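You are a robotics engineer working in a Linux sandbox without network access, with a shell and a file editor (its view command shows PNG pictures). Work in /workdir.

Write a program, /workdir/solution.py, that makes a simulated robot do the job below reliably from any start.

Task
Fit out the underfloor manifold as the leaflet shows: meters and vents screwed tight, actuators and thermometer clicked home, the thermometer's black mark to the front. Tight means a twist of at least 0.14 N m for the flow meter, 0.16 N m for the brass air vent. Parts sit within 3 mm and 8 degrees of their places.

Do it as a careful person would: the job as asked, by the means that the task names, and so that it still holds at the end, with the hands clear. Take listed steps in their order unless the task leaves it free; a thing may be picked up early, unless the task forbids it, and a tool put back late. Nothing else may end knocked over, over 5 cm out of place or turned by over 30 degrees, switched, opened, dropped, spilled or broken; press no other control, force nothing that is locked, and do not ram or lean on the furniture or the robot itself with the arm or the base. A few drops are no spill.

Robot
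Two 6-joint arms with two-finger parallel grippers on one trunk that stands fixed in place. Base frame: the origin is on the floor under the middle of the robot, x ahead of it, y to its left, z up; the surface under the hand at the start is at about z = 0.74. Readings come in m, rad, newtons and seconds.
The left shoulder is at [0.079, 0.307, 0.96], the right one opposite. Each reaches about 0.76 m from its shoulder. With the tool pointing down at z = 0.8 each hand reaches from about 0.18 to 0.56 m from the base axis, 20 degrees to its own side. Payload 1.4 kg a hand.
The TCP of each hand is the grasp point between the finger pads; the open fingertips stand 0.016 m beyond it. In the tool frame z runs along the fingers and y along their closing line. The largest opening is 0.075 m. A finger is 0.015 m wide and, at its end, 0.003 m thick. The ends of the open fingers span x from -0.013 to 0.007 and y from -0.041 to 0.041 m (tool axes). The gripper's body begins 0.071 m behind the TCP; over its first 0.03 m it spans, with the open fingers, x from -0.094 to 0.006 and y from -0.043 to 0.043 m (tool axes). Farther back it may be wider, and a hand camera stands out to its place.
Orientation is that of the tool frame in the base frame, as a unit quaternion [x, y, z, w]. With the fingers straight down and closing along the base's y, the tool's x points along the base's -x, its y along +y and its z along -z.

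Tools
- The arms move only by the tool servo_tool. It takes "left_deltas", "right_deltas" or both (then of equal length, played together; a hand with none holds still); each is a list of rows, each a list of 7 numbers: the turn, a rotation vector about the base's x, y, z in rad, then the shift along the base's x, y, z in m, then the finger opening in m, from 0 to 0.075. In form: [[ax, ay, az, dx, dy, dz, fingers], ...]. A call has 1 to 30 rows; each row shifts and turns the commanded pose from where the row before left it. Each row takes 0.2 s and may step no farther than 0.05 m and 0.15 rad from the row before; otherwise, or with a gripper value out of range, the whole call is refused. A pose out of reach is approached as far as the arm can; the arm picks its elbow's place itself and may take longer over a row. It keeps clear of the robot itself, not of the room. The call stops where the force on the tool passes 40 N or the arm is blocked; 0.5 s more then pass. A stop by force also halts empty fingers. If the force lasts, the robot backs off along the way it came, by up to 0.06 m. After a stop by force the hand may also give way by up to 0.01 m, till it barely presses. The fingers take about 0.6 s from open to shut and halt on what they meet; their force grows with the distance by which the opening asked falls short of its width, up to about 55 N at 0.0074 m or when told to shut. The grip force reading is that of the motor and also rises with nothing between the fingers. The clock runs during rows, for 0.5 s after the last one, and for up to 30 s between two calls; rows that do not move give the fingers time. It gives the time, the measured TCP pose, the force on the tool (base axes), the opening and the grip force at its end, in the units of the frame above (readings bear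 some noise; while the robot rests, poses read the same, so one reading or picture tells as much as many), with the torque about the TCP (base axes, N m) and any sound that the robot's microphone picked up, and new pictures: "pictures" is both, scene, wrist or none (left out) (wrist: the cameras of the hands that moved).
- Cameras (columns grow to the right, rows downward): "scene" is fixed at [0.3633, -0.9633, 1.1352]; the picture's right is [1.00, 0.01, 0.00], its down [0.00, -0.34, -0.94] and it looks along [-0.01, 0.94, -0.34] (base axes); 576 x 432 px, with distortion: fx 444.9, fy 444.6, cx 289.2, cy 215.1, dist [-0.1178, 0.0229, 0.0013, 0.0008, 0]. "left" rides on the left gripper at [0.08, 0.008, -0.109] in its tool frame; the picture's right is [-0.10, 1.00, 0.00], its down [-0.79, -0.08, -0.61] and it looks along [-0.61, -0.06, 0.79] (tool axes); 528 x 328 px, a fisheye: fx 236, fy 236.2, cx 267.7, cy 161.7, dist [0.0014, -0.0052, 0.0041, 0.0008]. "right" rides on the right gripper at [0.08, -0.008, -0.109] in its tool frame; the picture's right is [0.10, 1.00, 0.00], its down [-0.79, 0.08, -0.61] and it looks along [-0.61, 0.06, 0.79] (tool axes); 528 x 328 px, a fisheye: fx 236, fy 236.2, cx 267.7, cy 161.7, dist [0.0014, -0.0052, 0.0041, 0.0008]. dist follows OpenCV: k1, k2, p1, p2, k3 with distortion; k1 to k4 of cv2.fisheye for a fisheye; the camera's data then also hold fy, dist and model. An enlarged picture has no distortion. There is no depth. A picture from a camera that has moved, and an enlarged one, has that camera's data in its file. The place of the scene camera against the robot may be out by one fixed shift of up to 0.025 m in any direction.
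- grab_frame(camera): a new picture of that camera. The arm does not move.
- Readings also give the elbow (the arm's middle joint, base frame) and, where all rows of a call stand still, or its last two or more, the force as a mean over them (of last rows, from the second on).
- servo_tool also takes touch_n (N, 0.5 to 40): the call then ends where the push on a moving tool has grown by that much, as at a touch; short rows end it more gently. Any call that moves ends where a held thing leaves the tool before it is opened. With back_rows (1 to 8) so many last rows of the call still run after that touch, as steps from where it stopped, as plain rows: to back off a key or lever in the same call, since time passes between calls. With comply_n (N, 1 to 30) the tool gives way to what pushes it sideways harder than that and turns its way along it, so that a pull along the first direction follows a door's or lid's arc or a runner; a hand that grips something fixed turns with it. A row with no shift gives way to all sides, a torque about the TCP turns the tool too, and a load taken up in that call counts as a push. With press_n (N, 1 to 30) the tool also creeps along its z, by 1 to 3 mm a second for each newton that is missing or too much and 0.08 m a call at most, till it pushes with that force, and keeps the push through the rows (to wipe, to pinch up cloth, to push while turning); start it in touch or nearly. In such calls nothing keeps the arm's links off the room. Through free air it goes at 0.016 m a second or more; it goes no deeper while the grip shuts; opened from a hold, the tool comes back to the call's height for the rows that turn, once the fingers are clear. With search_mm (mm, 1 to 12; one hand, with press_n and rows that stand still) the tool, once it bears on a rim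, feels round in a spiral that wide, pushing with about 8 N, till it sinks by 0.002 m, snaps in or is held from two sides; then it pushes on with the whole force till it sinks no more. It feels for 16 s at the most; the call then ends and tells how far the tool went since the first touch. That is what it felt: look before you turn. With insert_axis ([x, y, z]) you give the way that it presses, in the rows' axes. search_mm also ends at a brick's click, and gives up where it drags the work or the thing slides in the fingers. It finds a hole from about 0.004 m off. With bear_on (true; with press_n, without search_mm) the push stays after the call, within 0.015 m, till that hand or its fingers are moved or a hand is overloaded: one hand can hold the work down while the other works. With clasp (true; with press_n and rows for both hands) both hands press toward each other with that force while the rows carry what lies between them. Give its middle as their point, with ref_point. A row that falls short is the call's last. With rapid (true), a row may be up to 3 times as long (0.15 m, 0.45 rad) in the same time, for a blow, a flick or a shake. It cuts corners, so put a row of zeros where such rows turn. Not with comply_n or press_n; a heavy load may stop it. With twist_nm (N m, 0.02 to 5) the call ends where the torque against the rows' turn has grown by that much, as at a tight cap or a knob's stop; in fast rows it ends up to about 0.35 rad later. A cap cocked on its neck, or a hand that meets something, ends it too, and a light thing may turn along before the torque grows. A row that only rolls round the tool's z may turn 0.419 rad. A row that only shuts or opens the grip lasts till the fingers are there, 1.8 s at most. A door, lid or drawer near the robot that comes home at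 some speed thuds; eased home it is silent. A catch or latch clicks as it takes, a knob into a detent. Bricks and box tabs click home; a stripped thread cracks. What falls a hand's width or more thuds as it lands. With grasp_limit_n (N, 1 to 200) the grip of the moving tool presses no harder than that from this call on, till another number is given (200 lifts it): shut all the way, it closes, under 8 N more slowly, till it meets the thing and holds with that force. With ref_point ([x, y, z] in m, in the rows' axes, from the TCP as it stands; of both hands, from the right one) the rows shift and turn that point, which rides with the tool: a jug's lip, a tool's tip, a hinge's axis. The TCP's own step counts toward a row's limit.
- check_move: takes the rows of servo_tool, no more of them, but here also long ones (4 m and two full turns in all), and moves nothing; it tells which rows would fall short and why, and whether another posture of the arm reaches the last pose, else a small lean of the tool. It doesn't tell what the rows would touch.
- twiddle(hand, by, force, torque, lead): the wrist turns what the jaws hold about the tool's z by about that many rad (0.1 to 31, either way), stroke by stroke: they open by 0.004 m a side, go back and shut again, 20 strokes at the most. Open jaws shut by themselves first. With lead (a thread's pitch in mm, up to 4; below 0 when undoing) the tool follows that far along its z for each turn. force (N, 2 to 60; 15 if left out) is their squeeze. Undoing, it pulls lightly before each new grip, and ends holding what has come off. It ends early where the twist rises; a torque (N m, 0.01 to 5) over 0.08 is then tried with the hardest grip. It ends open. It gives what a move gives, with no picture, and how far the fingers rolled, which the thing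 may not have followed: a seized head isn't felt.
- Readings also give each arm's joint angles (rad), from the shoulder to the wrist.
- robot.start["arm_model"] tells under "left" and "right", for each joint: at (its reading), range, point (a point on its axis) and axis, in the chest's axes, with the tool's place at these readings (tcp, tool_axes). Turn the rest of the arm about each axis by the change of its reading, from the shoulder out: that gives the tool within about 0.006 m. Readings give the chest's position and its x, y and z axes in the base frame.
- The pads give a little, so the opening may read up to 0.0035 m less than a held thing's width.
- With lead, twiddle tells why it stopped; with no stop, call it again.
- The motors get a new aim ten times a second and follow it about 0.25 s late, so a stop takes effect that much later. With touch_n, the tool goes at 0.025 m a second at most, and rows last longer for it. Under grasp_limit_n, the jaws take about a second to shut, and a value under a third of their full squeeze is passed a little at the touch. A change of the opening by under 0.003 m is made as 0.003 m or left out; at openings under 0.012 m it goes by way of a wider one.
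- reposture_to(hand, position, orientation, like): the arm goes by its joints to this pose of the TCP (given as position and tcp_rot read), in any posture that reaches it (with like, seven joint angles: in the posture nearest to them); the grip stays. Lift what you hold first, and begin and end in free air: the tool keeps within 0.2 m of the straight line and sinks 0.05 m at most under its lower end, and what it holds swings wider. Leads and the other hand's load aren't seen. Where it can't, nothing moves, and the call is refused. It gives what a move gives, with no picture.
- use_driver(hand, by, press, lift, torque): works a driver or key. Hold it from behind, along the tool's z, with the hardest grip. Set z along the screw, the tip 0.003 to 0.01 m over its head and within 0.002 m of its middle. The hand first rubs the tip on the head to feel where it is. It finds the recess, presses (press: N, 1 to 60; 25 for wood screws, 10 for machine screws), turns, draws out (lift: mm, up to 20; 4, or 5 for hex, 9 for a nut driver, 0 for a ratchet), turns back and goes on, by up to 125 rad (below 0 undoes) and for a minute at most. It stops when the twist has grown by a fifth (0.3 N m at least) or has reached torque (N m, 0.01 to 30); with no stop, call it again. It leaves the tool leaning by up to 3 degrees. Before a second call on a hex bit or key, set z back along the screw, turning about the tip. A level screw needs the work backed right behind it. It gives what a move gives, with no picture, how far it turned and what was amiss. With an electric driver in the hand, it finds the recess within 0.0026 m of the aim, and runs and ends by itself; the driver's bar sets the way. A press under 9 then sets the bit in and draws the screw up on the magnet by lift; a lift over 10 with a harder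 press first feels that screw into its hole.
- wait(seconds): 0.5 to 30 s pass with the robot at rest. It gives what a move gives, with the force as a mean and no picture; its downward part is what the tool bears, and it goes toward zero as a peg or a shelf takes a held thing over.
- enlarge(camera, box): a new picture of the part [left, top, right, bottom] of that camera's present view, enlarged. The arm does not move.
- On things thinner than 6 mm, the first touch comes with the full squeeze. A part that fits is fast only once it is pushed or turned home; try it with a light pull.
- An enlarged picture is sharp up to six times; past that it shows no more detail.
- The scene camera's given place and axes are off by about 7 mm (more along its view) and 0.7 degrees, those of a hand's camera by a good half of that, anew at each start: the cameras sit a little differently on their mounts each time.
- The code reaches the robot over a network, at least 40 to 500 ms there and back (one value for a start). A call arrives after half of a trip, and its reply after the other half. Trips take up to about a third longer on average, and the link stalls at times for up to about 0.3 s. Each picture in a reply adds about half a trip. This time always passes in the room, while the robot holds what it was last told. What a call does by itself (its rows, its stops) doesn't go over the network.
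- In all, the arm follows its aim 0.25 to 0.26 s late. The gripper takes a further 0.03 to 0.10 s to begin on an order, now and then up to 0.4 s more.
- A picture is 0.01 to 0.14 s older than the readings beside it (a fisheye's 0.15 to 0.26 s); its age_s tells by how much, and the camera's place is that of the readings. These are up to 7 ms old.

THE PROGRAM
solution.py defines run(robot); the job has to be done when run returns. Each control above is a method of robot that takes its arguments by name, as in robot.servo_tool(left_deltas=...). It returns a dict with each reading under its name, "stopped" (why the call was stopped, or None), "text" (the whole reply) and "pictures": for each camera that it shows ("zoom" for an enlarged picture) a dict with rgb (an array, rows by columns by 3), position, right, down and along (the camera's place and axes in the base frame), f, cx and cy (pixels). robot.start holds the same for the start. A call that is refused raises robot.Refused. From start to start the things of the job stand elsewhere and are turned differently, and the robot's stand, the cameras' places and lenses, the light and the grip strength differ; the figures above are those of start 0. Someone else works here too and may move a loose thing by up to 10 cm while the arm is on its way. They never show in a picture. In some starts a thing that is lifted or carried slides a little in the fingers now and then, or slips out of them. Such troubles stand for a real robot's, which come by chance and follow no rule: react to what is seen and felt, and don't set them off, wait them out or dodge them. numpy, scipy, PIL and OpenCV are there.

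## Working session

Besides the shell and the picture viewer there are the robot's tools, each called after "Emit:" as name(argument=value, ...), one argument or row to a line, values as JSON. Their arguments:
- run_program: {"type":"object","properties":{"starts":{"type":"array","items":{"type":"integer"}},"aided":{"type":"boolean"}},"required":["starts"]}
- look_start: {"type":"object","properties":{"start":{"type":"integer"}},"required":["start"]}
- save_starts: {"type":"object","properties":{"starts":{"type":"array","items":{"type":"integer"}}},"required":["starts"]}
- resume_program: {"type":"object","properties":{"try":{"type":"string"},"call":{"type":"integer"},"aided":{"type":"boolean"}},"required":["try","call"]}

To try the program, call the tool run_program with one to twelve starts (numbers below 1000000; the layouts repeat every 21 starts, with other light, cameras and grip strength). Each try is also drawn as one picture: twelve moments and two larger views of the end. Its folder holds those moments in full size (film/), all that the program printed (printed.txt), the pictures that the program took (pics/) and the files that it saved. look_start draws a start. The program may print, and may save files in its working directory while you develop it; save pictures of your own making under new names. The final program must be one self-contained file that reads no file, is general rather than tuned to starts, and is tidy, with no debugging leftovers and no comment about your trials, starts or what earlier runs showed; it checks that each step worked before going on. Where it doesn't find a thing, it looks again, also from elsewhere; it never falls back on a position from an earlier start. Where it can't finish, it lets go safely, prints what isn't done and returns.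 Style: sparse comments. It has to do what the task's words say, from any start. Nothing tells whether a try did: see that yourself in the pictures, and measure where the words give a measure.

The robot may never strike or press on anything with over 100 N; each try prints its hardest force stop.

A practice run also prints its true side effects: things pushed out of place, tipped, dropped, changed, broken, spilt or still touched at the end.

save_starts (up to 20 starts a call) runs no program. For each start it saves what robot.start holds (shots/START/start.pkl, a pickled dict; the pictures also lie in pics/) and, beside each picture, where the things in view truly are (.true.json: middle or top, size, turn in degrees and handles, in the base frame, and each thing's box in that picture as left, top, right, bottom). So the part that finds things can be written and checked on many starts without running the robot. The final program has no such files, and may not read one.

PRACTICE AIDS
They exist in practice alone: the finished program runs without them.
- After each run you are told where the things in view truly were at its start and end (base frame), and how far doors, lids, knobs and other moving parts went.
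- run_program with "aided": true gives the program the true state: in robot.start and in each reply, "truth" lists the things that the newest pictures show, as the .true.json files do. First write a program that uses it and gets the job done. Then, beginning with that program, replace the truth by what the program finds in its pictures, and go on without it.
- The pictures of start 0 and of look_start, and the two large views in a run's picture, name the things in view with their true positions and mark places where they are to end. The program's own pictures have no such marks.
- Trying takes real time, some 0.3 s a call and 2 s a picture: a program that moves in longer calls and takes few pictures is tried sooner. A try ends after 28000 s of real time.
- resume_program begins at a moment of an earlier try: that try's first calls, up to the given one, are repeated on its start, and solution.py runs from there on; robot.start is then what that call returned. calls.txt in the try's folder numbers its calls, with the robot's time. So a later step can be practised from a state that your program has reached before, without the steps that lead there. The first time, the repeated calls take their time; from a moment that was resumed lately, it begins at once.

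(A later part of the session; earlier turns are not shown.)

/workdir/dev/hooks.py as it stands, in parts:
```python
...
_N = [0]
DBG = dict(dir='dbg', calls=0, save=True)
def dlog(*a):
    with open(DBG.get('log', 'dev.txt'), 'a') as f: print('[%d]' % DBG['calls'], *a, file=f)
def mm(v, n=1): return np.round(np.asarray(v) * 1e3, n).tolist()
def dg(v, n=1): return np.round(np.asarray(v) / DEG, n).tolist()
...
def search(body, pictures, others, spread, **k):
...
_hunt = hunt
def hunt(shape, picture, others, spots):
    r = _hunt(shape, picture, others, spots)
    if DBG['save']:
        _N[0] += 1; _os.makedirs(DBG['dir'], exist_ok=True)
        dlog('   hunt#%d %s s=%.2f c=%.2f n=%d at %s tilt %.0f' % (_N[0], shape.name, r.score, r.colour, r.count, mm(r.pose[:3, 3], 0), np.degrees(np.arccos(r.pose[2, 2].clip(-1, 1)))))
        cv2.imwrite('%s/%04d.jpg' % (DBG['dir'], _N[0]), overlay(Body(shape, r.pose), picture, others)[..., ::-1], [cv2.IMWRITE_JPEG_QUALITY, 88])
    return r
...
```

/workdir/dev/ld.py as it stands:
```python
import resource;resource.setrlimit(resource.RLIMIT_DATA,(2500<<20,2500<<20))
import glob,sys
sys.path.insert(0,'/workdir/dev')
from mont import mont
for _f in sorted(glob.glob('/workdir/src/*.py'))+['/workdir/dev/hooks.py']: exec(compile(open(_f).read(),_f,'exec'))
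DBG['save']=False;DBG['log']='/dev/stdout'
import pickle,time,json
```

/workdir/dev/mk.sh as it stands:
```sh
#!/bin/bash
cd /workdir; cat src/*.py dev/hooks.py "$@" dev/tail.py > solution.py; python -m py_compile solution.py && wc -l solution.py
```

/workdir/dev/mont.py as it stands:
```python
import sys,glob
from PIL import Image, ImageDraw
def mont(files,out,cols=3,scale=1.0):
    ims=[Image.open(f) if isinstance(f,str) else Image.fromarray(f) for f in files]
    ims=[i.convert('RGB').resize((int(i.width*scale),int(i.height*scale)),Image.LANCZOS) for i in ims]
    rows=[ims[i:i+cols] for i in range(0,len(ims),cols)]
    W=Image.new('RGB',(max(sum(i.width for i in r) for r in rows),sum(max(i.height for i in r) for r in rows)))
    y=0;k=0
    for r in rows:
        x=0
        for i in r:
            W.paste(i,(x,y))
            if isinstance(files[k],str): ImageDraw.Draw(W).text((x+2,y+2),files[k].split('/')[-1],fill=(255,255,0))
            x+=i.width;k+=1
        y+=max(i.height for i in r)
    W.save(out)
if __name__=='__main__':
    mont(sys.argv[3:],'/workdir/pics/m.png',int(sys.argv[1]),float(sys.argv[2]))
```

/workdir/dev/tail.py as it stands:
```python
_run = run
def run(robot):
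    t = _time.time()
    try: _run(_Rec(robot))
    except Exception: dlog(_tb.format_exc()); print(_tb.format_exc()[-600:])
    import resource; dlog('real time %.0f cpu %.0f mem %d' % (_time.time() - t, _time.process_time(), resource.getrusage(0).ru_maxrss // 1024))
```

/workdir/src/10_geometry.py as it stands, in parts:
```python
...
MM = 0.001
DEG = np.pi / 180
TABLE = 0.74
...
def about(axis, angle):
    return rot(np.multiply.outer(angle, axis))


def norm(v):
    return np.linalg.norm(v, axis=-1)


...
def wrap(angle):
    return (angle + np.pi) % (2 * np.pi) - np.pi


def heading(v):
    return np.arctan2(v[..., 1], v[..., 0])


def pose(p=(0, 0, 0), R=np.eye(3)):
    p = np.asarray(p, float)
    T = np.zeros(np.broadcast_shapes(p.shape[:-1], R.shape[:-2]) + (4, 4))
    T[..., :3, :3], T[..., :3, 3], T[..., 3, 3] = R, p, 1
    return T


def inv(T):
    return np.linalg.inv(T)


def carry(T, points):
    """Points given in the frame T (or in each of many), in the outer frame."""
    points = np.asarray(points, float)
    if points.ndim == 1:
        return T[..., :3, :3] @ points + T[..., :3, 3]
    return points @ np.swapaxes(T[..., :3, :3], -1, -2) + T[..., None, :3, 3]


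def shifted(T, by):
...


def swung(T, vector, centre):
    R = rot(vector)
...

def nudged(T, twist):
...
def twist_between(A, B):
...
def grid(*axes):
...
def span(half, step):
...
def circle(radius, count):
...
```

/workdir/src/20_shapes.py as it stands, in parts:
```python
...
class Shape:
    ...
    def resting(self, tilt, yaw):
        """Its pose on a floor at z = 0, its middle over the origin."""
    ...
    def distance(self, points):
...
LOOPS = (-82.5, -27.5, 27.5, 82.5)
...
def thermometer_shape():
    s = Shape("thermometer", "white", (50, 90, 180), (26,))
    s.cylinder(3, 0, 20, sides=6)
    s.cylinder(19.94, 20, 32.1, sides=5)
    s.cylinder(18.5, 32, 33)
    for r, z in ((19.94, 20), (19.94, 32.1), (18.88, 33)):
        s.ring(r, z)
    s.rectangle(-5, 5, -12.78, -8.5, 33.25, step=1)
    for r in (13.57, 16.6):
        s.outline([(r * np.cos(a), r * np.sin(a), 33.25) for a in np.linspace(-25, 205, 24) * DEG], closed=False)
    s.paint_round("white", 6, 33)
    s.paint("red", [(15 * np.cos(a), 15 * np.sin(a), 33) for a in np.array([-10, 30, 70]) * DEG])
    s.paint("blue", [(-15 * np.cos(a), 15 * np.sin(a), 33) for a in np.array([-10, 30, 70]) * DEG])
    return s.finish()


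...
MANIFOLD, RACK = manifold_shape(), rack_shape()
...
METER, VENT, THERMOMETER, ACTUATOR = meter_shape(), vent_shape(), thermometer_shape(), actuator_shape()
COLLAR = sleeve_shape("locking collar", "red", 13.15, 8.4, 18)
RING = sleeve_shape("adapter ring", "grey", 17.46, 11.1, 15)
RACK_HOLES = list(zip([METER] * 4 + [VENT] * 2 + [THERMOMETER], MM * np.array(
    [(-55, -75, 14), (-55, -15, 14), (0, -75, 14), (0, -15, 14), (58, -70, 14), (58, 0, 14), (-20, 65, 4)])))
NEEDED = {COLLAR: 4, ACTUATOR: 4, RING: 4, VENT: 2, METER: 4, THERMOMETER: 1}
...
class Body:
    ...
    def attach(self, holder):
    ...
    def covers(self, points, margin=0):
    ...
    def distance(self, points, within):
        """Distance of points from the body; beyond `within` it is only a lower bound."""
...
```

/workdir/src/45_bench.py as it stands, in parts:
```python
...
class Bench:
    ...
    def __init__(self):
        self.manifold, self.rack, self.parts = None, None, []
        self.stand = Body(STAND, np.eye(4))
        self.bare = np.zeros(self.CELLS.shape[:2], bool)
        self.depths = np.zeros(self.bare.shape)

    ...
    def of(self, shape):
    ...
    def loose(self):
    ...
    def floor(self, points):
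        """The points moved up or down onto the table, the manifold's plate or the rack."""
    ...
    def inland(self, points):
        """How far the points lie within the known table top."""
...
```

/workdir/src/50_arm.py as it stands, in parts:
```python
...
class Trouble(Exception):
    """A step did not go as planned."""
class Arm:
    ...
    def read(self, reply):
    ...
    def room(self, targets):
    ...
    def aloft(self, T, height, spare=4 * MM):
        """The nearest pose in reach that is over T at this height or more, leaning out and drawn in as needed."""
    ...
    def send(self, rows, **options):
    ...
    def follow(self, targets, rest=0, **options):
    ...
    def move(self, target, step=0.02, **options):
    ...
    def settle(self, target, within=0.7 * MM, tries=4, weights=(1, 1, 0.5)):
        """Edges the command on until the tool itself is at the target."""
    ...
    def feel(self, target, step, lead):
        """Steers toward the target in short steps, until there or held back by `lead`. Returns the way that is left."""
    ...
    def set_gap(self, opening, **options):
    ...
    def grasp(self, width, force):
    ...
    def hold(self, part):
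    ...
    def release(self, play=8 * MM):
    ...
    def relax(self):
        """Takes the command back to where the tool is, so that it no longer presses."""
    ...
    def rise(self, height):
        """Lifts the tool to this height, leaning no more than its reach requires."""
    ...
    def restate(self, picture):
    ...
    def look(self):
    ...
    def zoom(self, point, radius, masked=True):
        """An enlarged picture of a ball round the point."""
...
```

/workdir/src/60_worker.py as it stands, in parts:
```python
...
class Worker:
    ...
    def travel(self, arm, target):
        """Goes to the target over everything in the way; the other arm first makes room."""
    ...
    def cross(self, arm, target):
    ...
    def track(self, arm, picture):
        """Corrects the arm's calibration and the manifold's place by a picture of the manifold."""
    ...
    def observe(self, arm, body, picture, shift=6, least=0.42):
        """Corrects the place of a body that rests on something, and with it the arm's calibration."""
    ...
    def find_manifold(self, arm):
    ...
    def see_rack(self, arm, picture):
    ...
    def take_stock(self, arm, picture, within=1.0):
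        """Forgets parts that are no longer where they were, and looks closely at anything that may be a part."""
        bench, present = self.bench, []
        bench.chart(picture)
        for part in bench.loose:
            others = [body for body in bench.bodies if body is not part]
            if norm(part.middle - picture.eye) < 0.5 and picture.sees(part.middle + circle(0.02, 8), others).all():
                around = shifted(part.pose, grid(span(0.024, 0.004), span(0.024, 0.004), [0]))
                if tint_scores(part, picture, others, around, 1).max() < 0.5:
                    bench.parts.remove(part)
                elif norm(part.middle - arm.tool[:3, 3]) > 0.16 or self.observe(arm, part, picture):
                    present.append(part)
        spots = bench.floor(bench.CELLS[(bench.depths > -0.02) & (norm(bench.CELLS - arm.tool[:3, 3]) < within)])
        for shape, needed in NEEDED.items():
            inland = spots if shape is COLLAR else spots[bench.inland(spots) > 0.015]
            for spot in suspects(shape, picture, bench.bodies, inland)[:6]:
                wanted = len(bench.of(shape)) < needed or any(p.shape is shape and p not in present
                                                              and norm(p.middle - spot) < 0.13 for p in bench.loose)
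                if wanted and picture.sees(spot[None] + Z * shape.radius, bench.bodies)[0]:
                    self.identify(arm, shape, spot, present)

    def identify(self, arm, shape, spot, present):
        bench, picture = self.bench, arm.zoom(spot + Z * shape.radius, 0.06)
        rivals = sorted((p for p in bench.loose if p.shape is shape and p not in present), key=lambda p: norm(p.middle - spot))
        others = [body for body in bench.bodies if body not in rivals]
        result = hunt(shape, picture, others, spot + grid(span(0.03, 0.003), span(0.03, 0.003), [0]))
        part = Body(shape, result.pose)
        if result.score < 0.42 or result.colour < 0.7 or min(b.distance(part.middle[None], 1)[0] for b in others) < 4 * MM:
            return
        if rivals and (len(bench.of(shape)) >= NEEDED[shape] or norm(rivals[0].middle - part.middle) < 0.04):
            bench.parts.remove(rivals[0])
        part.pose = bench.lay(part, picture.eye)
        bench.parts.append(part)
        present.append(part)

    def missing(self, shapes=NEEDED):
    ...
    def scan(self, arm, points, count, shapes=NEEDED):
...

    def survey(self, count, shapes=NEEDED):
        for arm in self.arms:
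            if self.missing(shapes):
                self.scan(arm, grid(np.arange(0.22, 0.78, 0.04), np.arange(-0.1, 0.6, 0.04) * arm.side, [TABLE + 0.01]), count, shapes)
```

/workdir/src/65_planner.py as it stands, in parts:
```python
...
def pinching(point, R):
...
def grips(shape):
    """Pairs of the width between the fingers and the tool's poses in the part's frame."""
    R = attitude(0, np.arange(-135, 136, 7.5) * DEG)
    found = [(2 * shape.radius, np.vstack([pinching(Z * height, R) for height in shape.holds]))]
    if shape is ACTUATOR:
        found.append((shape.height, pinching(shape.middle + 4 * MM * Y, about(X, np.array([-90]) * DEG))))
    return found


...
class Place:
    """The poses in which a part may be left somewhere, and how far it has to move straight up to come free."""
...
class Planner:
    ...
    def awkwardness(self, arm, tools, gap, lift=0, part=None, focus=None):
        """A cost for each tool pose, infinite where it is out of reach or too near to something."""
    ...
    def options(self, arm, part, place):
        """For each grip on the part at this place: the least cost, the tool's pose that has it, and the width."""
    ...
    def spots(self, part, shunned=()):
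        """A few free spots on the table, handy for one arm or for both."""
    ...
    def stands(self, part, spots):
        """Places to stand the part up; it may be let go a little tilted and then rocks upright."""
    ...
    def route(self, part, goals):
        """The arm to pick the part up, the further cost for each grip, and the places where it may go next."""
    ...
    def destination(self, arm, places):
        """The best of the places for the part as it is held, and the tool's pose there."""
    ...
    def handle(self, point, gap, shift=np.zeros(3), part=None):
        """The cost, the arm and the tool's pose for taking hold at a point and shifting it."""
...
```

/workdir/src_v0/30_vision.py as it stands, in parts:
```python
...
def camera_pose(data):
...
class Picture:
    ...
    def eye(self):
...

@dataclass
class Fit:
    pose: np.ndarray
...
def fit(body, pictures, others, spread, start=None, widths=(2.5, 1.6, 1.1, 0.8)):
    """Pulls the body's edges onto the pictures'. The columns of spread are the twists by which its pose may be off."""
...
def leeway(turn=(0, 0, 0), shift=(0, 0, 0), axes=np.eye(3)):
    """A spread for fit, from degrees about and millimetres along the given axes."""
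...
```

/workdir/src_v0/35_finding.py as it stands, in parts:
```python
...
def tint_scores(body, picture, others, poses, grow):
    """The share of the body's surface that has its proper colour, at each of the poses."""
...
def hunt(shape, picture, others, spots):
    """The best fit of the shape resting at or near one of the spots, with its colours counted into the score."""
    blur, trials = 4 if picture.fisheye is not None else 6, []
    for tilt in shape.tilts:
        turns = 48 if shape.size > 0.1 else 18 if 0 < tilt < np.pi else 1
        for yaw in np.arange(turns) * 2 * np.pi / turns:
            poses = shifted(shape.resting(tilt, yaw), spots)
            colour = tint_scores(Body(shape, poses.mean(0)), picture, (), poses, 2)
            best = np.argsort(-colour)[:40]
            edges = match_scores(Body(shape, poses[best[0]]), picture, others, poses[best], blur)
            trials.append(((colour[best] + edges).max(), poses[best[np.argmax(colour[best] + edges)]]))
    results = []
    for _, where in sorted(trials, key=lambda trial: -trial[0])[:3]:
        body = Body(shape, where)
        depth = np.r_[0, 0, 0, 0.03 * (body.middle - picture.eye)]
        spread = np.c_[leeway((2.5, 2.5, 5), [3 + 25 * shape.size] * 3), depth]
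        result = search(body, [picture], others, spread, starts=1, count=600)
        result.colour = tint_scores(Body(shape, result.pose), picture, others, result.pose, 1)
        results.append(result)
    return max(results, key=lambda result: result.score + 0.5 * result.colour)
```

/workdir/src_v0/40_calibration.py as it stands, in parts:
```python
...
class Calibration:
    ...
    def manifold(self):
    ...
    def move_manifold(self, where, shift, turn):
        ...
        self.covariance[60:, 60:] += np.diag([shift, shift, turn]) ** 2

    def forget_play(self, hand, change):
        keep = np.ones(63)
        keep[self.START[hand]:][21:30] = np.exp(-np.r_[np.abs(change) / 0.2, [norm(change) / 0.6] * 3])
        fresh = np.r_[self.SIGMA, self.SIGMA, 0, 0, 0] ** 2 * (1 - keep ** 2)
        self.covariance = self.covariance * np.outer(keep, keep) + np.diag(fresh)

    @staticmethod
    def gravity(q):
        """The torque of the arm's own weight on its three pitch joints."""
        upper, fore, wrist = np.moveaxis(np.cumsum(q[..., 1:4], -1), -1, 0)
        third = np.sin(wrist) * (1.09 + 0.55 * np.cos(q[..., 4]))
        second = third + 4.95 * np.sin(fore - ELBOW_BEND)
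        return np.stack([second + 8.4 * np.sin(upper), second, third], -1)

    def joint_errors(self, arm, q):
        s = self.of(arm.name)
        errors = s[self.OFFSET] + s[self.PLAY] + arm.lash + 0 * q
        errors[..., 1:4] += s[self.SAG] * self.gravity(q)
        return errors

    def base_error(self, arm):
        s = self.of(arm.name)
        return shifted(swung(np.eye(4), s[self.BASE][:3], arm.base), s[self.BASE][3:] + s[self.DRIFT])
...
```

```bash
cd /workdir && cat > dev/sub.py <<'EOF'
def sub(f,a,b):
    f='/workdir/'+f if '/' in f else [g for g in __import__('glob').glob('/workdir/src/*') if f in g.split('/')[-1]][0]
    s=open(f).read(); assert s.count(a)==1,(f,s.count(a),a); open(f,'w').write(s.replace(a,b))
def cut(f,a,b,new):
    """replace from the start of a up to the start of b (None: end of file)"""
    f='/workdir/'+f if '/' in f else [g for g in __import__('glob').glob('/workdir/src/*') if f in g.split('/')[-1]][0]
    s=open(f).read(); assert s.count(a)==1,(f,s.count(a),a); i=s.index(a); j=len(s) if b is None else s.index(b,i+1); open(f,'w').write(s[:i]+new+s[j:])
EOF
python - <<'EOF'
exec(open('/workdir/dev/sub.py').read())
sub('planner','@dataclass\n','@dataclass(eq=False)\n')
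sub('planner','''        found.append((shape.height, pinching(shape.middle + 4 * MM * Y, about(X, np.array([-90]) * DEG))))
''','''        R = about(X, np.array([-90, 90]) * DEG)
        found.append((shape.height, pinching(shape.middle + R @ Z * 4 * MM, R)))
''')
sub('finding','def hunt(shape, picture, others, spots):','def hunt(shape, picture, others, spots, tilts=(0,)):')
sub('finding','for tilt in shape.tilts:','for tilt in tilts:')
sub('dev/hooks.py','''def hunt(shape, picture, others, spots):
    r = _hunt(shape, picture, others, spots)''','''def hunt(shape, picture, others, *a):
    r = _hunt(shape, picture, others, *a)''')
sub('bench','''None, None, []
''','''None, None, []
        self.may_lie = {ACTUATOR, METER, VENT, THERMOMETER}
''')
sub('worker','''        result = hunt(shape, picture, others, spot + grid(span(0.03, 0.003), span(0.03, 0.003), [0]))
''','''        spots = spot + grid(span(0.03, 0.003), span(0.03, 0.003), [0])
        result = hunt(shape, picture, others, spots, shape.tilts if shape in bench.may_lie else [0])
''')
sub('worker','''        for shape, needed in NEEDED.items():
''','''        for shape in NEEDED if bench.rack else (COLLAR, ACTUATOR, RING):
''')
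sub('worker','''len(bench.of(shape)) < needed or any(p.shape is shape and p not in present
                                                              and norm(p.middle - spot) < 0.13 for p in bench.loose)''',
'''self.missing([shape]) or any(p.shape is shape and p not in present
                                                      and norm(p.middle - spot) < 0.13 for p in bench.loose)''')
EOF
cat > src/70_fitter.py <<'EOF'


# ---------------------------------------------------------------- handling parts

class Handler(Worker):
    GRIP = 25

    def __init__(self, robot):
        super().__init__(robot)
        self.planner = Planner(self.bench, self.arms)

    def confirm(self, arm, part):
        """Looks at the part and its surroundings from close by."""
        picture = arm.look()
        self.track(arm, picture)
        if part.holder and part.holder is self.bench.rack:
            self.see_rack(arm, picture)
        self.take_stock(arm, picture, 0.2)
        if part not in self.bench.parts:
            raise Trouble(f"the {part.shape.name} has moved")
        picture = arm.zoom(part.middle, 0.055)
        if not self.observe(arm, part, picture):
            self.bench.parts.remove(part)
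            raise Trouble(f"the {part.shape.name} is not where it was")
        if part.shape is THERMOMETER and part.upright:
            self.read_dial(part, picture)

    def read_dial(self, part, picture):
        """Finds how the thermometer is turned, by its coloured arcs and then by its mark."""
        others, poses = [body for body in self.bench.bodies if body is not part], part.pose @ SPINS
        poses = poses[np.argsort(-tint_scores(part, picture, others, poses, 1))[:5]]
        trials = [fit(Body(part.shape, where), [picture], others, leeway((0, 0, 8), (0.2,) * 3), widths=(5, 3, 1.6, 1)) for where in poses]
        part.pose = max(trials, key=lambda trial: trial.score).pose

    def pick(self, arm, part, onward):
        planner = self.planner
        for _ in range(3):
            source, before = planner.source(part), part.pose
            costs, tools, widths = planner.options(arm, part, source)
            best = np.argmin(costs + onward)
            if np.isinf(costs[best] + onward[best]):
                break
            arm.opening = min(arm.WIDE, widths[best] + 0.03)
            self.travel(arm, arm.aloft(tools[best], part.middle[2] + part.shape.size + 0.035))
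            self.confirm(arm, part)
            tool, gap = part.pose @ inv(before) @ tools[best], widths[best] + PLAY
            if norm((part.pose - before)[:3, 3]) < 0.02 and planner.awkwardness(arm, tool[None], gap, source.lift, part) < costs[best] + 1.5:
                return self.take(arm, part, tool, widths[best])
        raise Trouble(f"the {part.shape.name} is hard to get at")

    def reach(self, arm, tool, gap, height):
        """Brings the open fingers straight down to the pose from this much higher."""
        arm.opening, above = gap / arm.GAP_SCALE, arm.aloft(tool, tool[2, 3] + height, 2 * MM)
        self.travel(arm, above)
        arm.settle(above, 1.5 * MM, 2)
        arm.move(nudged(arm.goal, twist_between(arm.tool, shifted(tool, 2 * MM * Z))), 0.008)
        if arm.settle(tool, 0.9 * MM, 3, (1, 1, 1)) > 3.5 * MM:
            raise Trouble("the fingers met something on their way down")

    def take(self, arm, part, tool, width):
        self.reach(arm, tool, width + PLAY, 0.04)
        arm.grasp(width, self.GRIP)
        arm.hold(part)
        arm.rise(arm.tool[2, 3] + 0.04)
        self.see_grip(arm, arm.zoom(part.middle, 0.05))

    def see_grip(self, arm, picture):
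        """Measures how the part sits in the fingers, where it may have slid."""
        part = arm.held
        for turn, shift in ((3, 2), (12, 6)):
            result = search(part, [picture], self.bench.bodies, leeway((0.7, turn, 0.7), (shift, 0.5, shift), arm.tool[:3, :3]))
            if result.score > 0.45:
                part.pose = result.pose
                if part.shape is THERMOMETER and part.upright:
                    self.read_dial(part, picture)
                arm.grip = inv(arm.tool) @ part.pose
                return True
        return False

    def put_down(self, arm, place, tool):
        part, grip = arm.held, arm.grip
        self.travel(arm, arm.aloft(tool, tool[2, 3] + 0.03))
        picture = arm.look()
        self.track(arm, picture)
        self.see_grip(arm, arm.zoom(part.middle, 0.05))
        tool = tool @ grip @ inv(arm.grip)
        arm.move(shifted(tool, 5 * MM * Z), 0.008)
        arm.feel(tool, 3 * MM, 5 * MM)
        arm.release(PLAY)
        if place.departure:
            part.pose = pose(self.bench.floor(part.pose[None, :3, 3])[0])
        arm.rise(arm.tool[2, 3] + 0.05)
        self.confirm(arm, part)

    def fetch(self, part, goals):
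        """Gets the part into a hand, by way of stop-overs if need be, in a grip that suits one of the goals."""
        for _ in range(5):
            arm, onward, places = self.planner.route(part, goals)
            self.pick(arm, part, onward)
            place, tool = self.planner.destination(arm, places)
            if place in goals:
                return arm, place, tool
            self.put_down(arm, place, tool)
        raise Trouble(f"the {part.shape.name} could not be turned the right way up")

    def set_aside(self, part, shunned=()):
        self.put_down(*self.fetch(part, self.planner.stands(part, self.planner.spots(part, shunned))))


# ---------------------------------------------------------------- the job

@dataclass(eq=False)
class Seat:
    """A part's place on the manifold; entry and rest are the heights over it where the part first engages and where it sits loose."""
    shape: Shape
    home: np.ndarray
    entry: float
    rest: float
    part: Body = None
    done: bool = False


def leaflet():
    steps = [(METER, [(x, 48, 102) for x in LOOPS], 8, 5), (VENT, [(146.1, -48, 77), (146.1, 48, 102)], 8, 5),
             (COLLAR, [(x, 48, 126) for x in LOOPS], 42, 0), (THERMOMETER, [(-138, 48, 100)], 20, 0),
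             (RING, [(x, -48, 84.5) for x in LOOPS], 19, 0), (ACTUATOR, [(x, -48, 99.5) for x in LOOPS], 4, 0)]
    return [Seat(shape, np.array(home) * MM, entry * MM, rest * MM) for shape, homes, entry, rest in steps for home in homes]


class Fitter(Handler):
    HANDY = np.array([0.425, 0.05, TABLE])
    RIM = carry(np.eye(4), MANIFOLD.edges[np.isclose(MANIFOLD.edges[:, 2], 18 * MM), :3])

    def __init__(self, robot):
        super().__init__(robot)
        self.seats = leaflet()

    def look_round(self):
        for arm in self.arms:
            self.find_manifold(arm)
            self.scan(arm, self.half(arm), 4)

    def handy_shift(self):
        """The shift that brings the manifold within easy reach of both arms, as far as table and rack allow."""
        bench = self.bench
        shifts, rim = grid(span(0.22, 0.01), span(0.1, 0.01), [0]), carry(bench.manifold.pose, self.RIM)
        strain = (norm((bench.manifold.pose[:3, 3] + shifts - self.HANDY) * (1, 0.55, 0)) / 0.03) ** 2
        apart = min(0.03, bench.rack.distance(rim, 1).min())
        for shift in shifts[np.argsort(strain + 12 * norm(shifts) + 0.8 * shifts.any(1))]:
            way = (rim + np.linspace(0, shift, 8)[:, None]).reshape(-1, 3)
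            if not shift.any() or shift[0] <= 0 and bench.rack.distance(way, 1).min() >= apart and np.percentile(bench.inland(rim + shift), 15) > -0.02:
                return shift

    def draw_near(self):
        bench = self.bench
        for _ in range(12):
            shift = self.handy_shift()
            if not shift.any():
                return
            swept = [Body(MANIFOLD, shifted(bench.manifold.pose, s)) for s in np.linspace(0, shift, 4)]
            in_way = [p for p in bench.loose if any(body.covers(p.middle, p.shape.radius + 0.025) for body in swept[1:])
                      and (p.middle - bench.manifold.middle) @ shift > 0]
            if in_way:
                self.set_aside(self.easiest(in_way), swept)
            else:
                self.pull(shift)

    def pull(self, shift):
        """Slides the manifold by the valve stud that best keeps it square to the robot."""
        where = self.bench.manifold.pose
        levers = carry(where, np.array([(x, -48, 97) for x in LOOPS]) * MM) - where[:3, 3]
        turns = np.cross(levers, shift)[:, 2] / 0.025
        lever = levers[np.argmin(np.abs(turns) + 0.5 * np.abs(wrap(heading(where[:3, 1]) + turns)))]
        _, arm, tool = self.planner.handle(where[:3, 3] + lever, 0.035, shift)
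        arm.opening = 0.05
        self.travel(arm, arm.aloft(tool, tool[2, 3] + 0.05))
        if not self.track(arm, arm.look()):
            raise Trouble("the manifold is not where it was")
        tool = self.bench.manifold.pose @ inv(where) @ tool
        self.reach(arm, tool, 0.035, 0.03)
        arm.grasp(20.7 * MM, 45)
        arm.feel(shifted(tool, shift), 0.012, 0.06)
        arm.relax()
        self.calibration.move_manifold(shifted(self.bench.manifold.pose, (arm.tool - tool)[:3, 3]), 0.004, 0.1)
        self.bench.move(self.bench.manifold, self.calibration.manifold)
        arm.release(0.02)
        arm.rise(arm.tool[2, 3] + 0.09)
        if not self.track(arm, arm.look()):
            raise Trouble("the manifold is not where it should be")

    def easiest(self, parts, goal=None):
        planner = self.planner
        onward = planner.costs(parts[0], goal) if goal else 0
        starts = [planner.costs(part, planner.source(part)) for part in parts]
        return parts[np.argmin([min((start + onward).min(), start.min() + 15, 40) + 4 * part.mishaps - 3 * part.middle[1]
                                for part, start in zip(parts, starts)])]

    def place(self, seat):
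        return Place(self.bench.manifold.pose @ pose(seat.home) @ SPINS, seat.entry + 0.012)

    def over(self, arm, seat, height):
        """The tool's pose that holds its part upright at this height over the seat."""
        held, home = arm.held.pose, self.bench.manifold.pose @ pose(seat.home + Z * height)
        if seat.shape is THERMOMETER and abs(self.twist(arm.held)) < 20 * DEG:
            return home @ inv(arm.grip)
        return shifted(swung(arm.tool, np.cross(held[:3, 2], Z), held[:3, 3]), (home - held)[:3, 3])

    def twist(self, part):
        return heading((inv(self.bench.manifold.pose) @ part.pose)[:3, 0])

    def offset(self, seat, part):
        return carry(inv(self.bench.manifold.pose), part.pose[:3, 3]) - seat.home

    def sight(self, arm, seat):
        """One picture of the seat and the held part, so that the arm's errors drop out between them."""
        picture = arm.zoom(carry(self.bench.manifold.pose, seat.home + Z * (0.008 + seat.entry / 2)), 0.075)
        if not self.track(arm, picture):
            if not self.track(arm, arm.look()):
                raise Trouble("the manifold is not where it was")
            arm.restate(picture)
        self.see_grip(arm, picture)

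    def insert(self, arm, seat, tool):
        part = arm.held
        self.travel(arm, arm.aloft(tool, tool[2, 3] + seat.entry + 0.022))
        self.sight(arm, seat)
        arm.move(nudged(arm.goal, twist_between(arm.tool, self.over(arm, seat, seat.entry + 7 * MM))), 0.008)
        for probe in np.r_[np.zeros((2, 3)), circle(1.2 * MM, 4), circle(2.2 * MM, 6)]:
            arm.settle(self.over(arm, seat, seat.entry + 5 * MM), MM)
            self.sight(arm, seat)
            arm.settle(shifted(self.over(arm, seat, seat.entry + 3 * MM), probe), 0.4 * MM, weights=(1, 1, 0.25))
            arm.feel(shifted(self.over(arm, seat, seat.rest), probe), (2 if seat.entry < 0.01 else 4) * MM, 5 * MM)
            if self.offset(seat, part)[2] < seat.rest + 1.5 * MM:
                arm.release()
                part.pose = self.bench.manifold.pose @ pose(seat.home + Z * seat.rest, about(Z, self.twist(part)))
                part.attach(self.bench.manifold)
                seat.part = part
                return arm.rise(arm.tool[2, 3] + 0.04)
        raise Trouble(f"the {part.shape.name} does not go in")

    def screw(self, seat):
        part, turned = seat.part, 0
        arm, stroke = self.planner.stroke(part)
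        width = 2 * part.shape.radius
        stroke, arm.opening = inv(self.bench.manifold.pose) @ stroke, width + 0.02

        def tools():
            sunk = min(seat.rest, seat.rest * turned / 18)
            return shifted(self.bench.manifold.pose @ stroke, -Z * sunk)

        middle = tools()[len(stroke) // 2]
        self.travel(arm, arm.aloft(middle, middle[2, 3] + 0.05))
        if not self.track(arm, arm.look()):
            raise Trouble("the manifold is not where it was")
        self.reach(arm, tools()[len(stroke) // 2], width + PLAY, 0.04)
        at = len(stroke) // 2
        while turned < 35:
            arm.follow(tools()[at::-1])
            arm.settle(tools()[0], MM, 2)
            arm.grasp(width, 35)
            for chunk in np.array_split(np.arange(1, len(stroke)), max(1, len(stroke) // 9)):
                arm.follow(tools()[chunk])
                at, turned = chunk[-1], turned + len(chunk) * 5 * DEG
                if arm.torque[2] > 0.25:
                    arm.release(PLAY)
                    arm.relax()
                    part.pose = self.bench.manifold.pose @ pose(seat.home)
                    part.attach(self.bench.manifold)
                    return arm.rise(arm.tool[2, 3] + 0.05)
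            arm.release(0.8 * PLAY)
        raise Trouble(f"the {part.shape.name} does not come tight")

    def fit_out(self, seat):
        if not seat.part:
            goal = self.place(seat)
            parts = [p for p in self.bench.of(seat.shape) if p.holder is not self.bench.manifold]
            arm, _, tool = self.fetch(self.easiest(parts, goal), [goal])
            self.insert(arm, seat, tool)
        if seat.shape in (METER, VENT):
            self.screw(seat)
        seat.done = True
EOF
python - <<'EOF'
exec(open('/workdir/dev/sub.py').read())
cut('worker','    def survey(self',None,'''    @staticmethod
    def half(arm):
        return grid(np.arange(0.22, 0.78, 0.04), np.arange(-0.1, 0.6, 0.04) * arm.side, [TABLE + 0.01])

    def survey(self, count, shapes=NEEDED):
        for arm in self.arms:
            if self.missing(shapes):
                self.scan(arm, self.half(arm), count, shapes)
''')
EOF
grep -h "stroke\|turn" runs/008_start18/dev.txt | head -8 | cut -c1-200
```

```text
[45] turned t=46.6 lag [-1.4, 0.3, 1.6] [0.4, 0.1, 2.1] F [2.0, -0.4, 5.5] T [-0.11, 0.05, 0.02] gap 23.6 55.6 q6 105.0 part [1.8, 2.4, -3.7] [-0.3, -0.9]
[52] turned t=63.1 lag [0.2, -1.4, 0.5] [0.0, 0.1, 2.1] F [1.6, 0.6, 2.0] T [-0.27, -0.28, 0.08] gap 23.6 54.4 q6 105.0 part [1.4, 1.8, -3.4] [-0.2, -0.4]
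[59] turned t=79.7 lag [0.8, -1.7, -1.9] [-0.2, -0.1, 2.2] F [3.0, -0.3, 0.3] T [-0.2, 0.01, 0.02] gap 23.6 54.5 q6 105.1 part [1.3, 2.0, -6.4] [-0.4, -0.3]
[66] turned t=96.6 lag [0.7, -1.3, -1.3] [0.1, 0.2, 1.4] F [2.1, -1.2, 0.1] T [-0.17, -0.09, 0.08] gap 23.6 54.7 q6 106.0 part [1.9, 2.7, -7.2] [-0.1, -0.6]
[73] turned t=112.9 lag [0.0, 0.0, 0.0] [0.0, 0.0, 0.0] F [-1.3, 0.9, 0.8] T [0.06, 0.12, -0.3] gap 23.6 54.8 q6 85.3 part [1.7, 2.7, -8.4] [-0.0, -0.5]
[127] turned t=162.8 lag [2.1, 1.8, 3.0] [1.4, 0.6, 4.7] F [-2.5, 1.4, 3.0] T [0.14, 0.07, 0.08] gap 23.6 55.6 q6 84.5 part [0.8, 2.3, -4.0] [0.5, -1.6]
[134] turned t=173.3 lag [-1.5, 0.9, -0.0] [1.3, 1.2, 3.2] F [-5.0, 0.5, 0.2] T [0.09, -0.25, 0.07] gap 23.6 54.9 q6 86.1 part [0.9, 0.9, -1.9] [1.0, -1.8]
[141] turned t=183.8 lag [-2.1, 0.1, -0.2] [1.4, 1.2, 3.4] F [-7.1, 1.3, -0.5] T [-0.03, -0.57, 0.02] gap 23.6 54.5 q6 85.9 part [0.8, 0.4, -3.1] [1.0, -1.8]
```

```bash
cd /workdir && cat > dev/trace.py <<'EOF'
def _st(arm):
    d = twist_between(arm.aim, arm.reading)
    return 'lag %s %s F %s T %s gap %.1f/%.0fN' % (mm(d[3:]), dg(d[:3]), arm.force.tolist(), arm.torque.tolist(), arm.gap * 1e3, arm.reply[arm.name + '_finger_force'])
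def _tl(arm, T):
    return '%s %s az %.0f lean %.0f room %.0f' % (arm.name[0], mm(T[:3, 3], 0), np.degrees(heading(np.cross(T[:3, 1], Z))), np.degrees(np.arctan2(-T[2, 0], -T[2, 2])), arm.room(T) * 1e3)
def _pt(p): return '%s%s@%s' % (p.shape.name.split()[-1], '' if p.upright else '(L%.0f az%.0f)' % (np.degrees(np.arccos(p.pose[2, 2])), np.degrees(heading(p.pose[:3, 2]))), mm(p.middle, 0))
def _wrap(cls, name, before=None, after=None):
    if not hasattr(cls, name): return
    f = getattr(cls, name)
    def g(*a, **k):
        if before: dlog(before(*a, **k))
        r = f(*a, **k)
        if after:
            t = after(r, *a, **k)
            if t: dlog(t)
        return r
    setattr(cls, name, g)
_wrap(Arm, 'send', after=lambda r, arm, rows, **k: '      send %d %s' % (len(rows), _st(arm)))
_wrap(Arm, 'settle', after=lambda r, arm, *a, **k: '    settle %.1f' % (r * 1e3))
_wrap(Arm, 'feel', after=lambda r, arm, *a, **k: '  feel left %.1f %s' % (r * 1e3, _st(arm)))
_wrap(Arm, 'grasp', after=lambda r, arm, w, *a: '  grasp %.1f %s' % (w * 1e3, _st(arm)))
_wrap(Handler, 'take', before=lambda s, arm, p, T, w: '* take %s %s' % (_pt(p), _tl(arm, T)))
_wrap(Handler, 'see_grip', after=lambda r, s, arm, p: '  grip %s %s tilt %s' % (r, mm(arm.grip[:3, 3]), dg(arm.grip[:2, 2])))
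_wrap(Handler, 'put_down', before=lambda s, arm, pl, T: '* put_down %s -> %s' % (_tl(arm, T), _pt(Body(arm.held.shape, T @ arm.grip))))
_wrap(Fitter, 'pull', before=lambda s, sh: '* pull %s from %s %s' % (mm(sh), mm(s.bench.manifold.pose[:2, 3]), dg(s.calibration.state[62])), after=lambda r, s, sh: '* pulled %s %s' % (mm(s.bench.manifold.pose[:2, 3]), dg(s.calibration.state[62])))
_wrap(Fitter, 'sight', after=lambda r, s, arm, seat: '  sight %s tilt %s' % (mm(s.offset(seat, arm.held)), dg(arm.held.pose[:2, 2])))
_wrap(Fitter, 'insert', before=lambda s, arm, seat, T: '* insert %s %s' % (seat.shape.name, _tl(arm, T)))
_wrap(Planner, 'stroke', after=lambda r, s, p: '* stroke %d deg %s' % (5 * len(r[1]) - 5, _tl(r[0], r[1][0])))
_wrap(Fitter, 'fit_out', after=lambda r, s, seat: '* DONE %s %s t=%.0f cpu=%.0f' % (seat.shape.name, mm(seat.home[:2], 0), s.active.reply['time_s'], _time.process_time()))
_T0 = Trouble.__init__
Trouble.__init__ = lambda s, *a: (dlog('* TROUBLE', *a), _T0(s, *a))[1]
def scene(robot, P, half=.05):
    d = robot.start['pictures']['scene']; C = camera_pose(d); p = carry(inv(C), P); u = p[:2] / p[2]; u = u * (1 + d['dist'][0] * (u @ u)) * d['f'] + (d['cx'], d['cy']); s = half * d['f'] / norm(p)
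    r = robot.enlarge(camera='scene', box=[int(x) for x in (max(0, u[0] - s * 4 / 3), max(0, u[1] - s), min(576, u[0] + s * 4 / 3), min(432, u[1] + s))])
    _N[0] += 1; cv2.imwrite('%s/%04d.jpg' % (DBG['dir'], _N[0]), r['pictures']['zoom']['rgb'][..., ::-1]); dlog('   scene#%d' % _N[0])
def truth(robot, arm, name, near):
    r = robot.grab_frame(camera=arm.name if arm else 'scene')
    L = [t for t in r.get('truth', []) if name in t['name']]; M = [t for t in r.get('truth', []) if 'manifold' in t['name']]
    if L and M:
        t = min(L, key=lambda t: norm(t['centre'] - near))
        dlog('* TRUTH', t['name'], mm(carry(inv(pose((*M[0]['centre'][:2], TABLE), about(Z, M[0]['yaw'] * DEG))), t['centre'])), {k: v for k, v in t.items() if k not in ('box', 'size', 'name', 'centre')}, M[0]['centre'], M[0]['yaw'])
    else: dlog('* TRUTH none', len(L), len(M))
START = int(_os.getcwd().split('start')[-1].split('_')[0]) if 'start' in _os.getcwd() else -1
EOF
cat > dev/e4.py <<'EOF'
def press(F,robot,seat):
    part=seat.part;top=carry(part.pose,Z*part.shape.height)
    _,arm,tool=F.planner.handle(top+Z*.009,0.008,part=part);dlog('* press',_tl(arm,tool))
    arm.opening=.06;F.travel(arm,shifted(tool,Z*.03));F.track(arm,arm.look())
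    p=arm.zoom(part.middle,.07);F.track(arm,p);r=search(part,[p],F.bench.bodies,leeway((2,2,2),(1,1,5)));dlog('* rests',mm(F.offset(seat,Body(part.shape,r.pose))),dg(r.pose[:2,2]))
    truth(robot,arm,part.shape.name,part.middle);scene(robot,part.middle)
    tool=pinching(carry(r.pose,Z*part.shape.height)+Z*.013,tool[:3,:3]);arm.set_gap(.008);arm.move(tool,.005);arm.settle(tool)
    for i in range(24):
        off=.6*twist_between(arm.tool,tool);z=-off[5]/.6;off[5]=-.002
        ok=arm.send([off/2]*2+[np.zeros(6)]*2);dlog('* p',i,'z',mm(z),mm(twist_between(tool,arm.tool)[3:]),_st(arm))
        if not ok or arm.force[2]>34: break
    arm.relax();arm.rise(arm.tool[2,3]+.03);arm.set_gap(.06)
    p=arm.zoom(part.middle,.07);F.track(arm,p);r=search(part,[p],F.bench.bodies,leeway((2,2,2),(1,1,5)));dlog('* after',mm(F.offset(seat,Body(part.shape,r.pose))),dg(r.pose[:2,2]))
    truth(robot,arm,part.shape.name,part.middle);scene(robot,part.middle)
def run(robot):
    F=Fitter(robot);F.look_round();dlog('* stock',[_pt(p) for p in F.bench.loose]);F.draw_near()
    for i in {18:(10,4),0:(11,15),4:(0,6),12:(4,5)}[START]:
        seat=F.seats[i];F.fit_out(seat)
        if seat.shape in (THERMOMETER,ACTUATOR): press(F,robot,seat)
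        else: truth(robot,F.active,seat.shape.name,seat.part.middle)
EOF
dev/mk.sh dev/trace.py dev/e4.py
```

```text
1983 solution.py
```

```bash
cd /workdir && ls shots shots/0 shots/0/pics | head -40 | tr '\n' ' '; python - <<'EOF'
import json,glob
for f in glob.glob('/workdir/shots/2/pics/*true.json'):
    d=json.load(open(f)); print(f,len(d)); 
    L=d if isinstance(d,list) else d['things']
    print([t for t in L if 'actuator' in t['name']][:2])
EOF
```

```text
shots: 0 1 10 11 12 13 14 15 16 17 18 19 2 3 4 5 6 7 8 9  shots/0: pics start.pkl  shots/0/pics: 000_left.json 000_left.png 000_left.true.json 000_right.json 000_right.png 000_right.true.json 000_scene.json 000_scene.png 000_scene.true.json /workdir/shots/2/pics/000_scene.true.json 2
[{'name': 'white actuator', 'centre': [0.569, -0.271, 0.759], 'size': [0.04, 0.04, 0.051], 'yaw': 82.0, 'tilt': 93, 'foot_top_z': [0.738, 0.78], 'box': [353, 270, 379, 301]}]
/workdir/shots/2/pics/000_right.true.json 2
[{'name': 'white actuator', 'centre': [0.569, -0.271, 0.759], 'size': [0.04, 0.04, 0.051], 'yaw': 82.0, 'tilt': 93, 'foot_top_z': [0.738, 0.78], 'box': [200, 162, 229, 186]}]
/workdir/shots/2/pics/000_left.true.json 2
[{'name': 'white actuator', 'centre': [0.569, -0.271, 0.759], 'size': [0.04, 0.04, 0.051], 'yaw': 82.0, 'tilt': 93, 'foot_top_z': [0.738, 0.78], 'box': [111, 198, 136, 217]}]
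```

```bash
cd /workdir && cat > dev/off.py <<'EOF'
exec(open('/workdir/dev/ld.py').read())
exec(open('/workdir/dev/trace.py').read())
class Fake: pass
def world(s):
    R=Fake();R.start=pickle.load(open('/workdir/shots/%d/start.pkl'%s,'rb'));F=Fitter(R);b=F.bench;seen={}
    for f in glob.glob('/workdir/shots/%d/pics/*true.json'%s):
        for t in json.load(open(f))['things']: seen[t['name'],tuple(t['centre'])]=t
    for t in seen.values():
        c=np.array(t['centre']);n=t['name']
        if 'manifold' in n: b.manifold=Body(MANIFOLD,pose((*c[:2],TABLE),about(Z,t['yaw']*DEG)));F.calibration.move_manifold(b.manifold.pose,0,0)
        elif 'rack' in n: b.rack=Body(RACK,pose((*c[:2],TABLE),about(Z,t['yaw']*DEG)))
        for sh in (COLLAR,RING,ACTUATOR):
            if sh.name in n: b.parts.append(Body(sh,shifted(sh.resting(t.get('tilt',0)*DEG*(t.get('tilt',0)>45),t['yaw']*DEG),(*c[:2],TABLE))))
    for sh,o in RACK_HOLES: b.parts.append(Body(sh,b.rack.pose@pose(o)));b.parts[-1].attach(b.rack)
    c=b.CELLS;b.depths=np.minimum(np.minimum(c[...,0]-.22,.8-c[...,0]),.6-np.abs(c[...,1]))
    return F
EOF
cat > dev/t.py <<'EOF'
exec(open('/workdir/dev/off.py').read())
for s in (0,2,4,12,18):
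    F=world(s);b=F.bench;P=F.planner;t=time.time();sh=F.handy_shift();print(s,'shift',mm(sh),'%.1fs'%(time.time()-t))
    b.move(b.manifold,shifted(b.manifold.pose,sh))
    for i in (0,4,6,10,11,15):
        seat=F.seats[i];goal=F.place(seat)
        for part in b.of(seat.shape)[:4 if i==15 else 1]:
            t=time.time()
            try: arm,on,pl=P.route(part,[goal])
            except Trouble: print('  no route',_pt(part));continue
            c,T,w=P.options(arm,part,P.source(part));k=np.argmin(c+on)
            arm.held,arm.grip,arm.gap=part,inv(T[k])@part.pose,w[k];place,tool=P.destination(arm,pl);arm.held=None
            print('  ',_pt(part),_tl(arm,T[k]),'%.1f+%.1f'%(c[k],on[k]),'->',place is goal,_tl(arm,tool),'%.1fs'%(time.time()-t))
EOF
timeout 500 python dev/t.py
```

```text
Traceback (most recent call last):
  File "/workdir/dev/t.py", line 3, in <module>
    F=world(s);b=F.bench;P=F.planner;t=time.time();sh=F.handy_shift();print(s,'shift',mm(sh),'%.1fs'%(time.time()-t))
  File "<string>", line 14, in world
AttributeError: 'NoneType' object has no attribute 'pose'
```

```bash
cd /workdir && python - <<'EOF'
import json,glob
print({t['name'] for f in glob.glob('/workdir/shots/*/pics/*true.json') for t in json.load(open(f))['things']})
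print([t for t in json.load(open('/workdir/shots/0/pics/000_left.true.json'))['things']][:9])
EOF
```

```text
{'grey adapter ring', 'red locking collar', 'underfloor manifold', 'white actuator', 'brass air vent', 'dial thermometer', 'flow meter'}
[{'name': 'underfloor manifold', 'centre': [0.518, -0.005, 0.8], 'size': [0.42, 0.19, 0.12], 'yaw': -91.0, 'tilt': 0, 'foot_top_z': [0.74, 0.86], 'box': [40, 140, 183, 240]}, {'name': 'red locking collar', 'centre': [0.36, 0.054, 0.749], 'size': [0.027, 0.026, 0.018], 'yaw': -32.0, 'tilt': 0, 'foot_top_z': [0.74, 0.758], 'box': [88, 110, 104, 128]}, {'name': 'red locking collar', 'centre': [0.674, -0.023, 0.749], 'size': [0.027, 0.026, 0.018], 'yaw': -51.0, 'tilt': 0, 'foot_top_z': [0.74, 0.758]}, {'name': 'red locking collar', 'centre': [0.355, -0.237, 0.749], 'size': [0.027, 0.026, 0.018], 'yaw': 21.0, 'tilt': 0, 'foot_top_z': [0.74, 0.758], 'box': [22, 125, 33, 139]}, {'name': 'red locking collar', 'centre': [0.33, -0.387, 0.749], 'size': [0.027, 0.026, 0.018], 'yaw': -42.0, 'tilt': 0, 'foot_top_z': [0.74, 0.758], 'box': [0, 124, 9, 136]}, {'name': 'grey adapter ring', 'centre': [0.283, -0.278, 0.747], 'size': [0.036, 0.034, 0.015], 'yaw': 73.0, 'tilt': 0, 'foot_top_z': [0.74, 0.755], 'box': [5, 100, 18, 119]}, {'name': 'grey adapter ring', 'centre': [0.493, -0.352, 0.747], 'size': [0.036, 0.034, 0.015], 'yaw': 143.0, 'tilt': 0, 'foot_top_z': [0.74, 0.755], 'box': [28, 167, 34, 178]}, {'name': 'grey adapter ring', 'centre': [0.365, -0.17, 0.747], 'size': [0.036, 0.034, 0.015], 'yaw': 162.0, 'tilt': 0, 'foot_top_z': [0.74, 0.755], 'box': [35, 123, 48, 141]}, {'name': 'grey adapter ring', 'centre': [0.41, -0.475, 0.747], 'size': [0.036, 0.034, 0.015], 'yaw': 49.0, 'tilt': 0, 'foot_top_z': [0.74, 0.755], 'box': [2, 148, 11, 160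]}]
```

```bash
cd /workdir && python - <<'EOF'
exec(open('/workdir/dev/sub.py').read())
sub('dev/off.py','''    for sh,o in RACK_HOLES:''','''    m=np.mean([t['centre'] for t in seen.values() if 'flow' in t['name']],0);th=np.mean([t['centre'] for t in seen.values() if 'thermo' in t['name']],0)
    Rr=about(Z,heading(th-m)-heading(np.array([7.5,110])));b.rack=Body(RACK,pose((*(m-Rr@(-.0275,-.045,0))[:2],TABLE),Rr))
    for sh,o in RACK_HOLES:''')
EOF
timeout 500 python dev/t.py
```

```text
0 shift [-90.0, 40.0, 0.0] 0.0s
   meter@[426.0, 425.0, 787.0] l [424.0, 425.0, 783.0] az 5 lean 7 room 91 1.0+0.5 -> True l [476.0, 118.0, 871.0] az -31 lean 7 room 43 0.5s
   vent@[441.0, 313.0, 784.0] l [436.0, 313.0, 801.0] az 5 lean 23 room 100 0.0+0.0 -> True l [374.0, -107.0, 864.0] az -46 lean 23 room 50 0.7s
  no route collar@[360.0, 54.0, 749.0]
   thermometer@[569.0, 402.0, 760.0] l [569.0, 401.0, 779.0] az 110 lean 0 room 18 3.8+0.1 -> True l [478.0, 173.0, 875.0] az -61 lean 0 room 28 0.3s
   ring@[283.0, -278.0, 747.0] r [282.0, -282.0, 761.0] az 73 lean 23 room 44 0.5+0.4 -> True r [379.0, 115.0, 845.0] az 59 lean 23 room 47 1.6s
2 shift [-140.0, 10.0, 0.0] 0.0s
   meter@[409.0, 416.0, 787.0] l [406.0, 416.0, 783.0] az -6 lean 7 room 96 1.0+0.5 -> True l [480.0, 102.0, 871.0] az -31 lean 7 room 34 0.5s
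   vent@[402.0, 303.0, 784.0] l [398.0, 303.0, 801.0] az -6 lean 23 room 83 0.0+0.0 -> True l [378.0, -123.0, 864.0] az -46 lean 23 room 36 0.7s
  no route collar@[346.0, -181.0, 749.0]
   thermometer@[544.0, 367.0, 760.0] l [544.0, 368.0, 779.0] az -51 lean 0 room 20 3.5+0.2 -> True l [482.0, 157.0, 875.0] az -76 lean 0 room 28 0.4s
   ring@[586.0, -414.0, 747.0] r [583.0, -414.0, 761.0] az -8 lean 15 room 19 0.1+0.4 -> True r [383.0, 100.0, 846.0] az 44 lean 15 room 24 1.3s
   actuator(L93 az82)@[569.0, -271.0, 761.0] r [567.0, -270.0, 769.0] az 83 lean -18 room 47 1.8+0.5 -> True r [379.0, 96.0, 865.0] az 44 lean 75 room 53 0.5s
4 shift [-70.0, 0.0, 0.0] 0.0s
   meter@[396.0, 471.0, 787.0] l [394.0, 471.0, 783.0] az 3 lean 7 room 93 1.0+0.5 -> True l [501.0, 113.0, 871.0] az -47 lean 8 room 22 0.4s
   vent@[407.0, 358.0, 784.0] l [404.0, 358.0, 801.0] az 3 lean 15 room 102 0.0+0.0 -> True l [341.0, -76.0, 864.0] az -47 lean 15 room 61 0.6s
  no route collar@[296.0, -41.0, 749.0]
   thermometer@[538.0, 443.0, 760.0] l [537.0, 444.0, 779.0] az -57 lean 0 room 20 3.6+0.5 -> True l [518.0, 164.0, 875.0] az 88 lean 0 room 28 0.3s
  no route ring@[293.0, -112.0, 747.0]
12 shift [-110.0, -50.0, 0.0] 0.0s
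   meter@[411.0, 495.0, 787.0] l [409.0, 494.0, 783.0] az 25 lean 7 room 88 1.0+0.5 -> True l [464.0, 149.0, 871.0] az -24 lean 8 room 51 0.4s
   vent@[463.0, 394.0, 784.0] l [460.0, 393.0, 801.0] az 25 lean 15 room 100 0.0+0.0 -> True l [393.0, -87.0, 864.0] az -54 lean 15 room 23 0.5s
  no route collar@[327.0, 255.0, 749.0]
   thermometer@[553.0, 522.0, 760.0] l [553.0, 522.0, 779.0] az 130 lean -7 room 8 7.2+0.3 -> True l [460.0, 203.0, 875.0] az -69 lean -7 room 26 0.2s
   ring@[601.0, -268.0, 747.0] r [597.0, -268.0, 761.0] az 3 lean 23 room 48 0.3+0.4 -> True r [368.0, 135.0, 845.0] az 51 lean 23 room 38 1.3s
18 shift [0.0, 0.0, 0.0] 0.0s
   meter@[344.0, 449.0, 787.0] l [342.0, 449.0, 783.0] az 20 lean 7 room 101 1.0+0.5 -> True l [459.0, 111.0, 871.0] az -27 lean 8 room 47 0.5s
   vent@[387.0, 345.0, 784.0] l [383.0, 343.0, 801.0] az 20 lean 23 room 78 0.0+0.0 -> True l [374.0, -120.0, 864.0] az -57 lean 23 room 41 0.6s
   collar@[275.0, 329.0, 749.0] l [274.0, 331.0, 762.0] az -59 lean 7 room 50 0.2+0.0 -> True l [459.0, 111.0, 888.0] az -27 lean 7 room 41 0.8s
   thermometer@[488.0, 464.0, 760.0] l [487.0, 464.0, 779.0] az 20 lean 0 room 31 3.4+0.1 -> True l [457.0, 166.0, 875.0] az -42 lean 0 room 32 0.4s
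   ring@[564.0, -395.0, 747.0] r [561.0, -394.0, 761.0] az -18 lean 15 room 44 0.1+0.4 -> True r [363.0, 102.0, 846.0] az 48 lean 15 room 35 1.4s
```

```bash
cd /workdir && sed -i 's/(50, 90, 180), (26,))/(50, 90, 180), (29,))/' src/20_shapes.py && dev/mk.sh dev/trace.py dev/e4.py
```

```text
1983 solution.py
```

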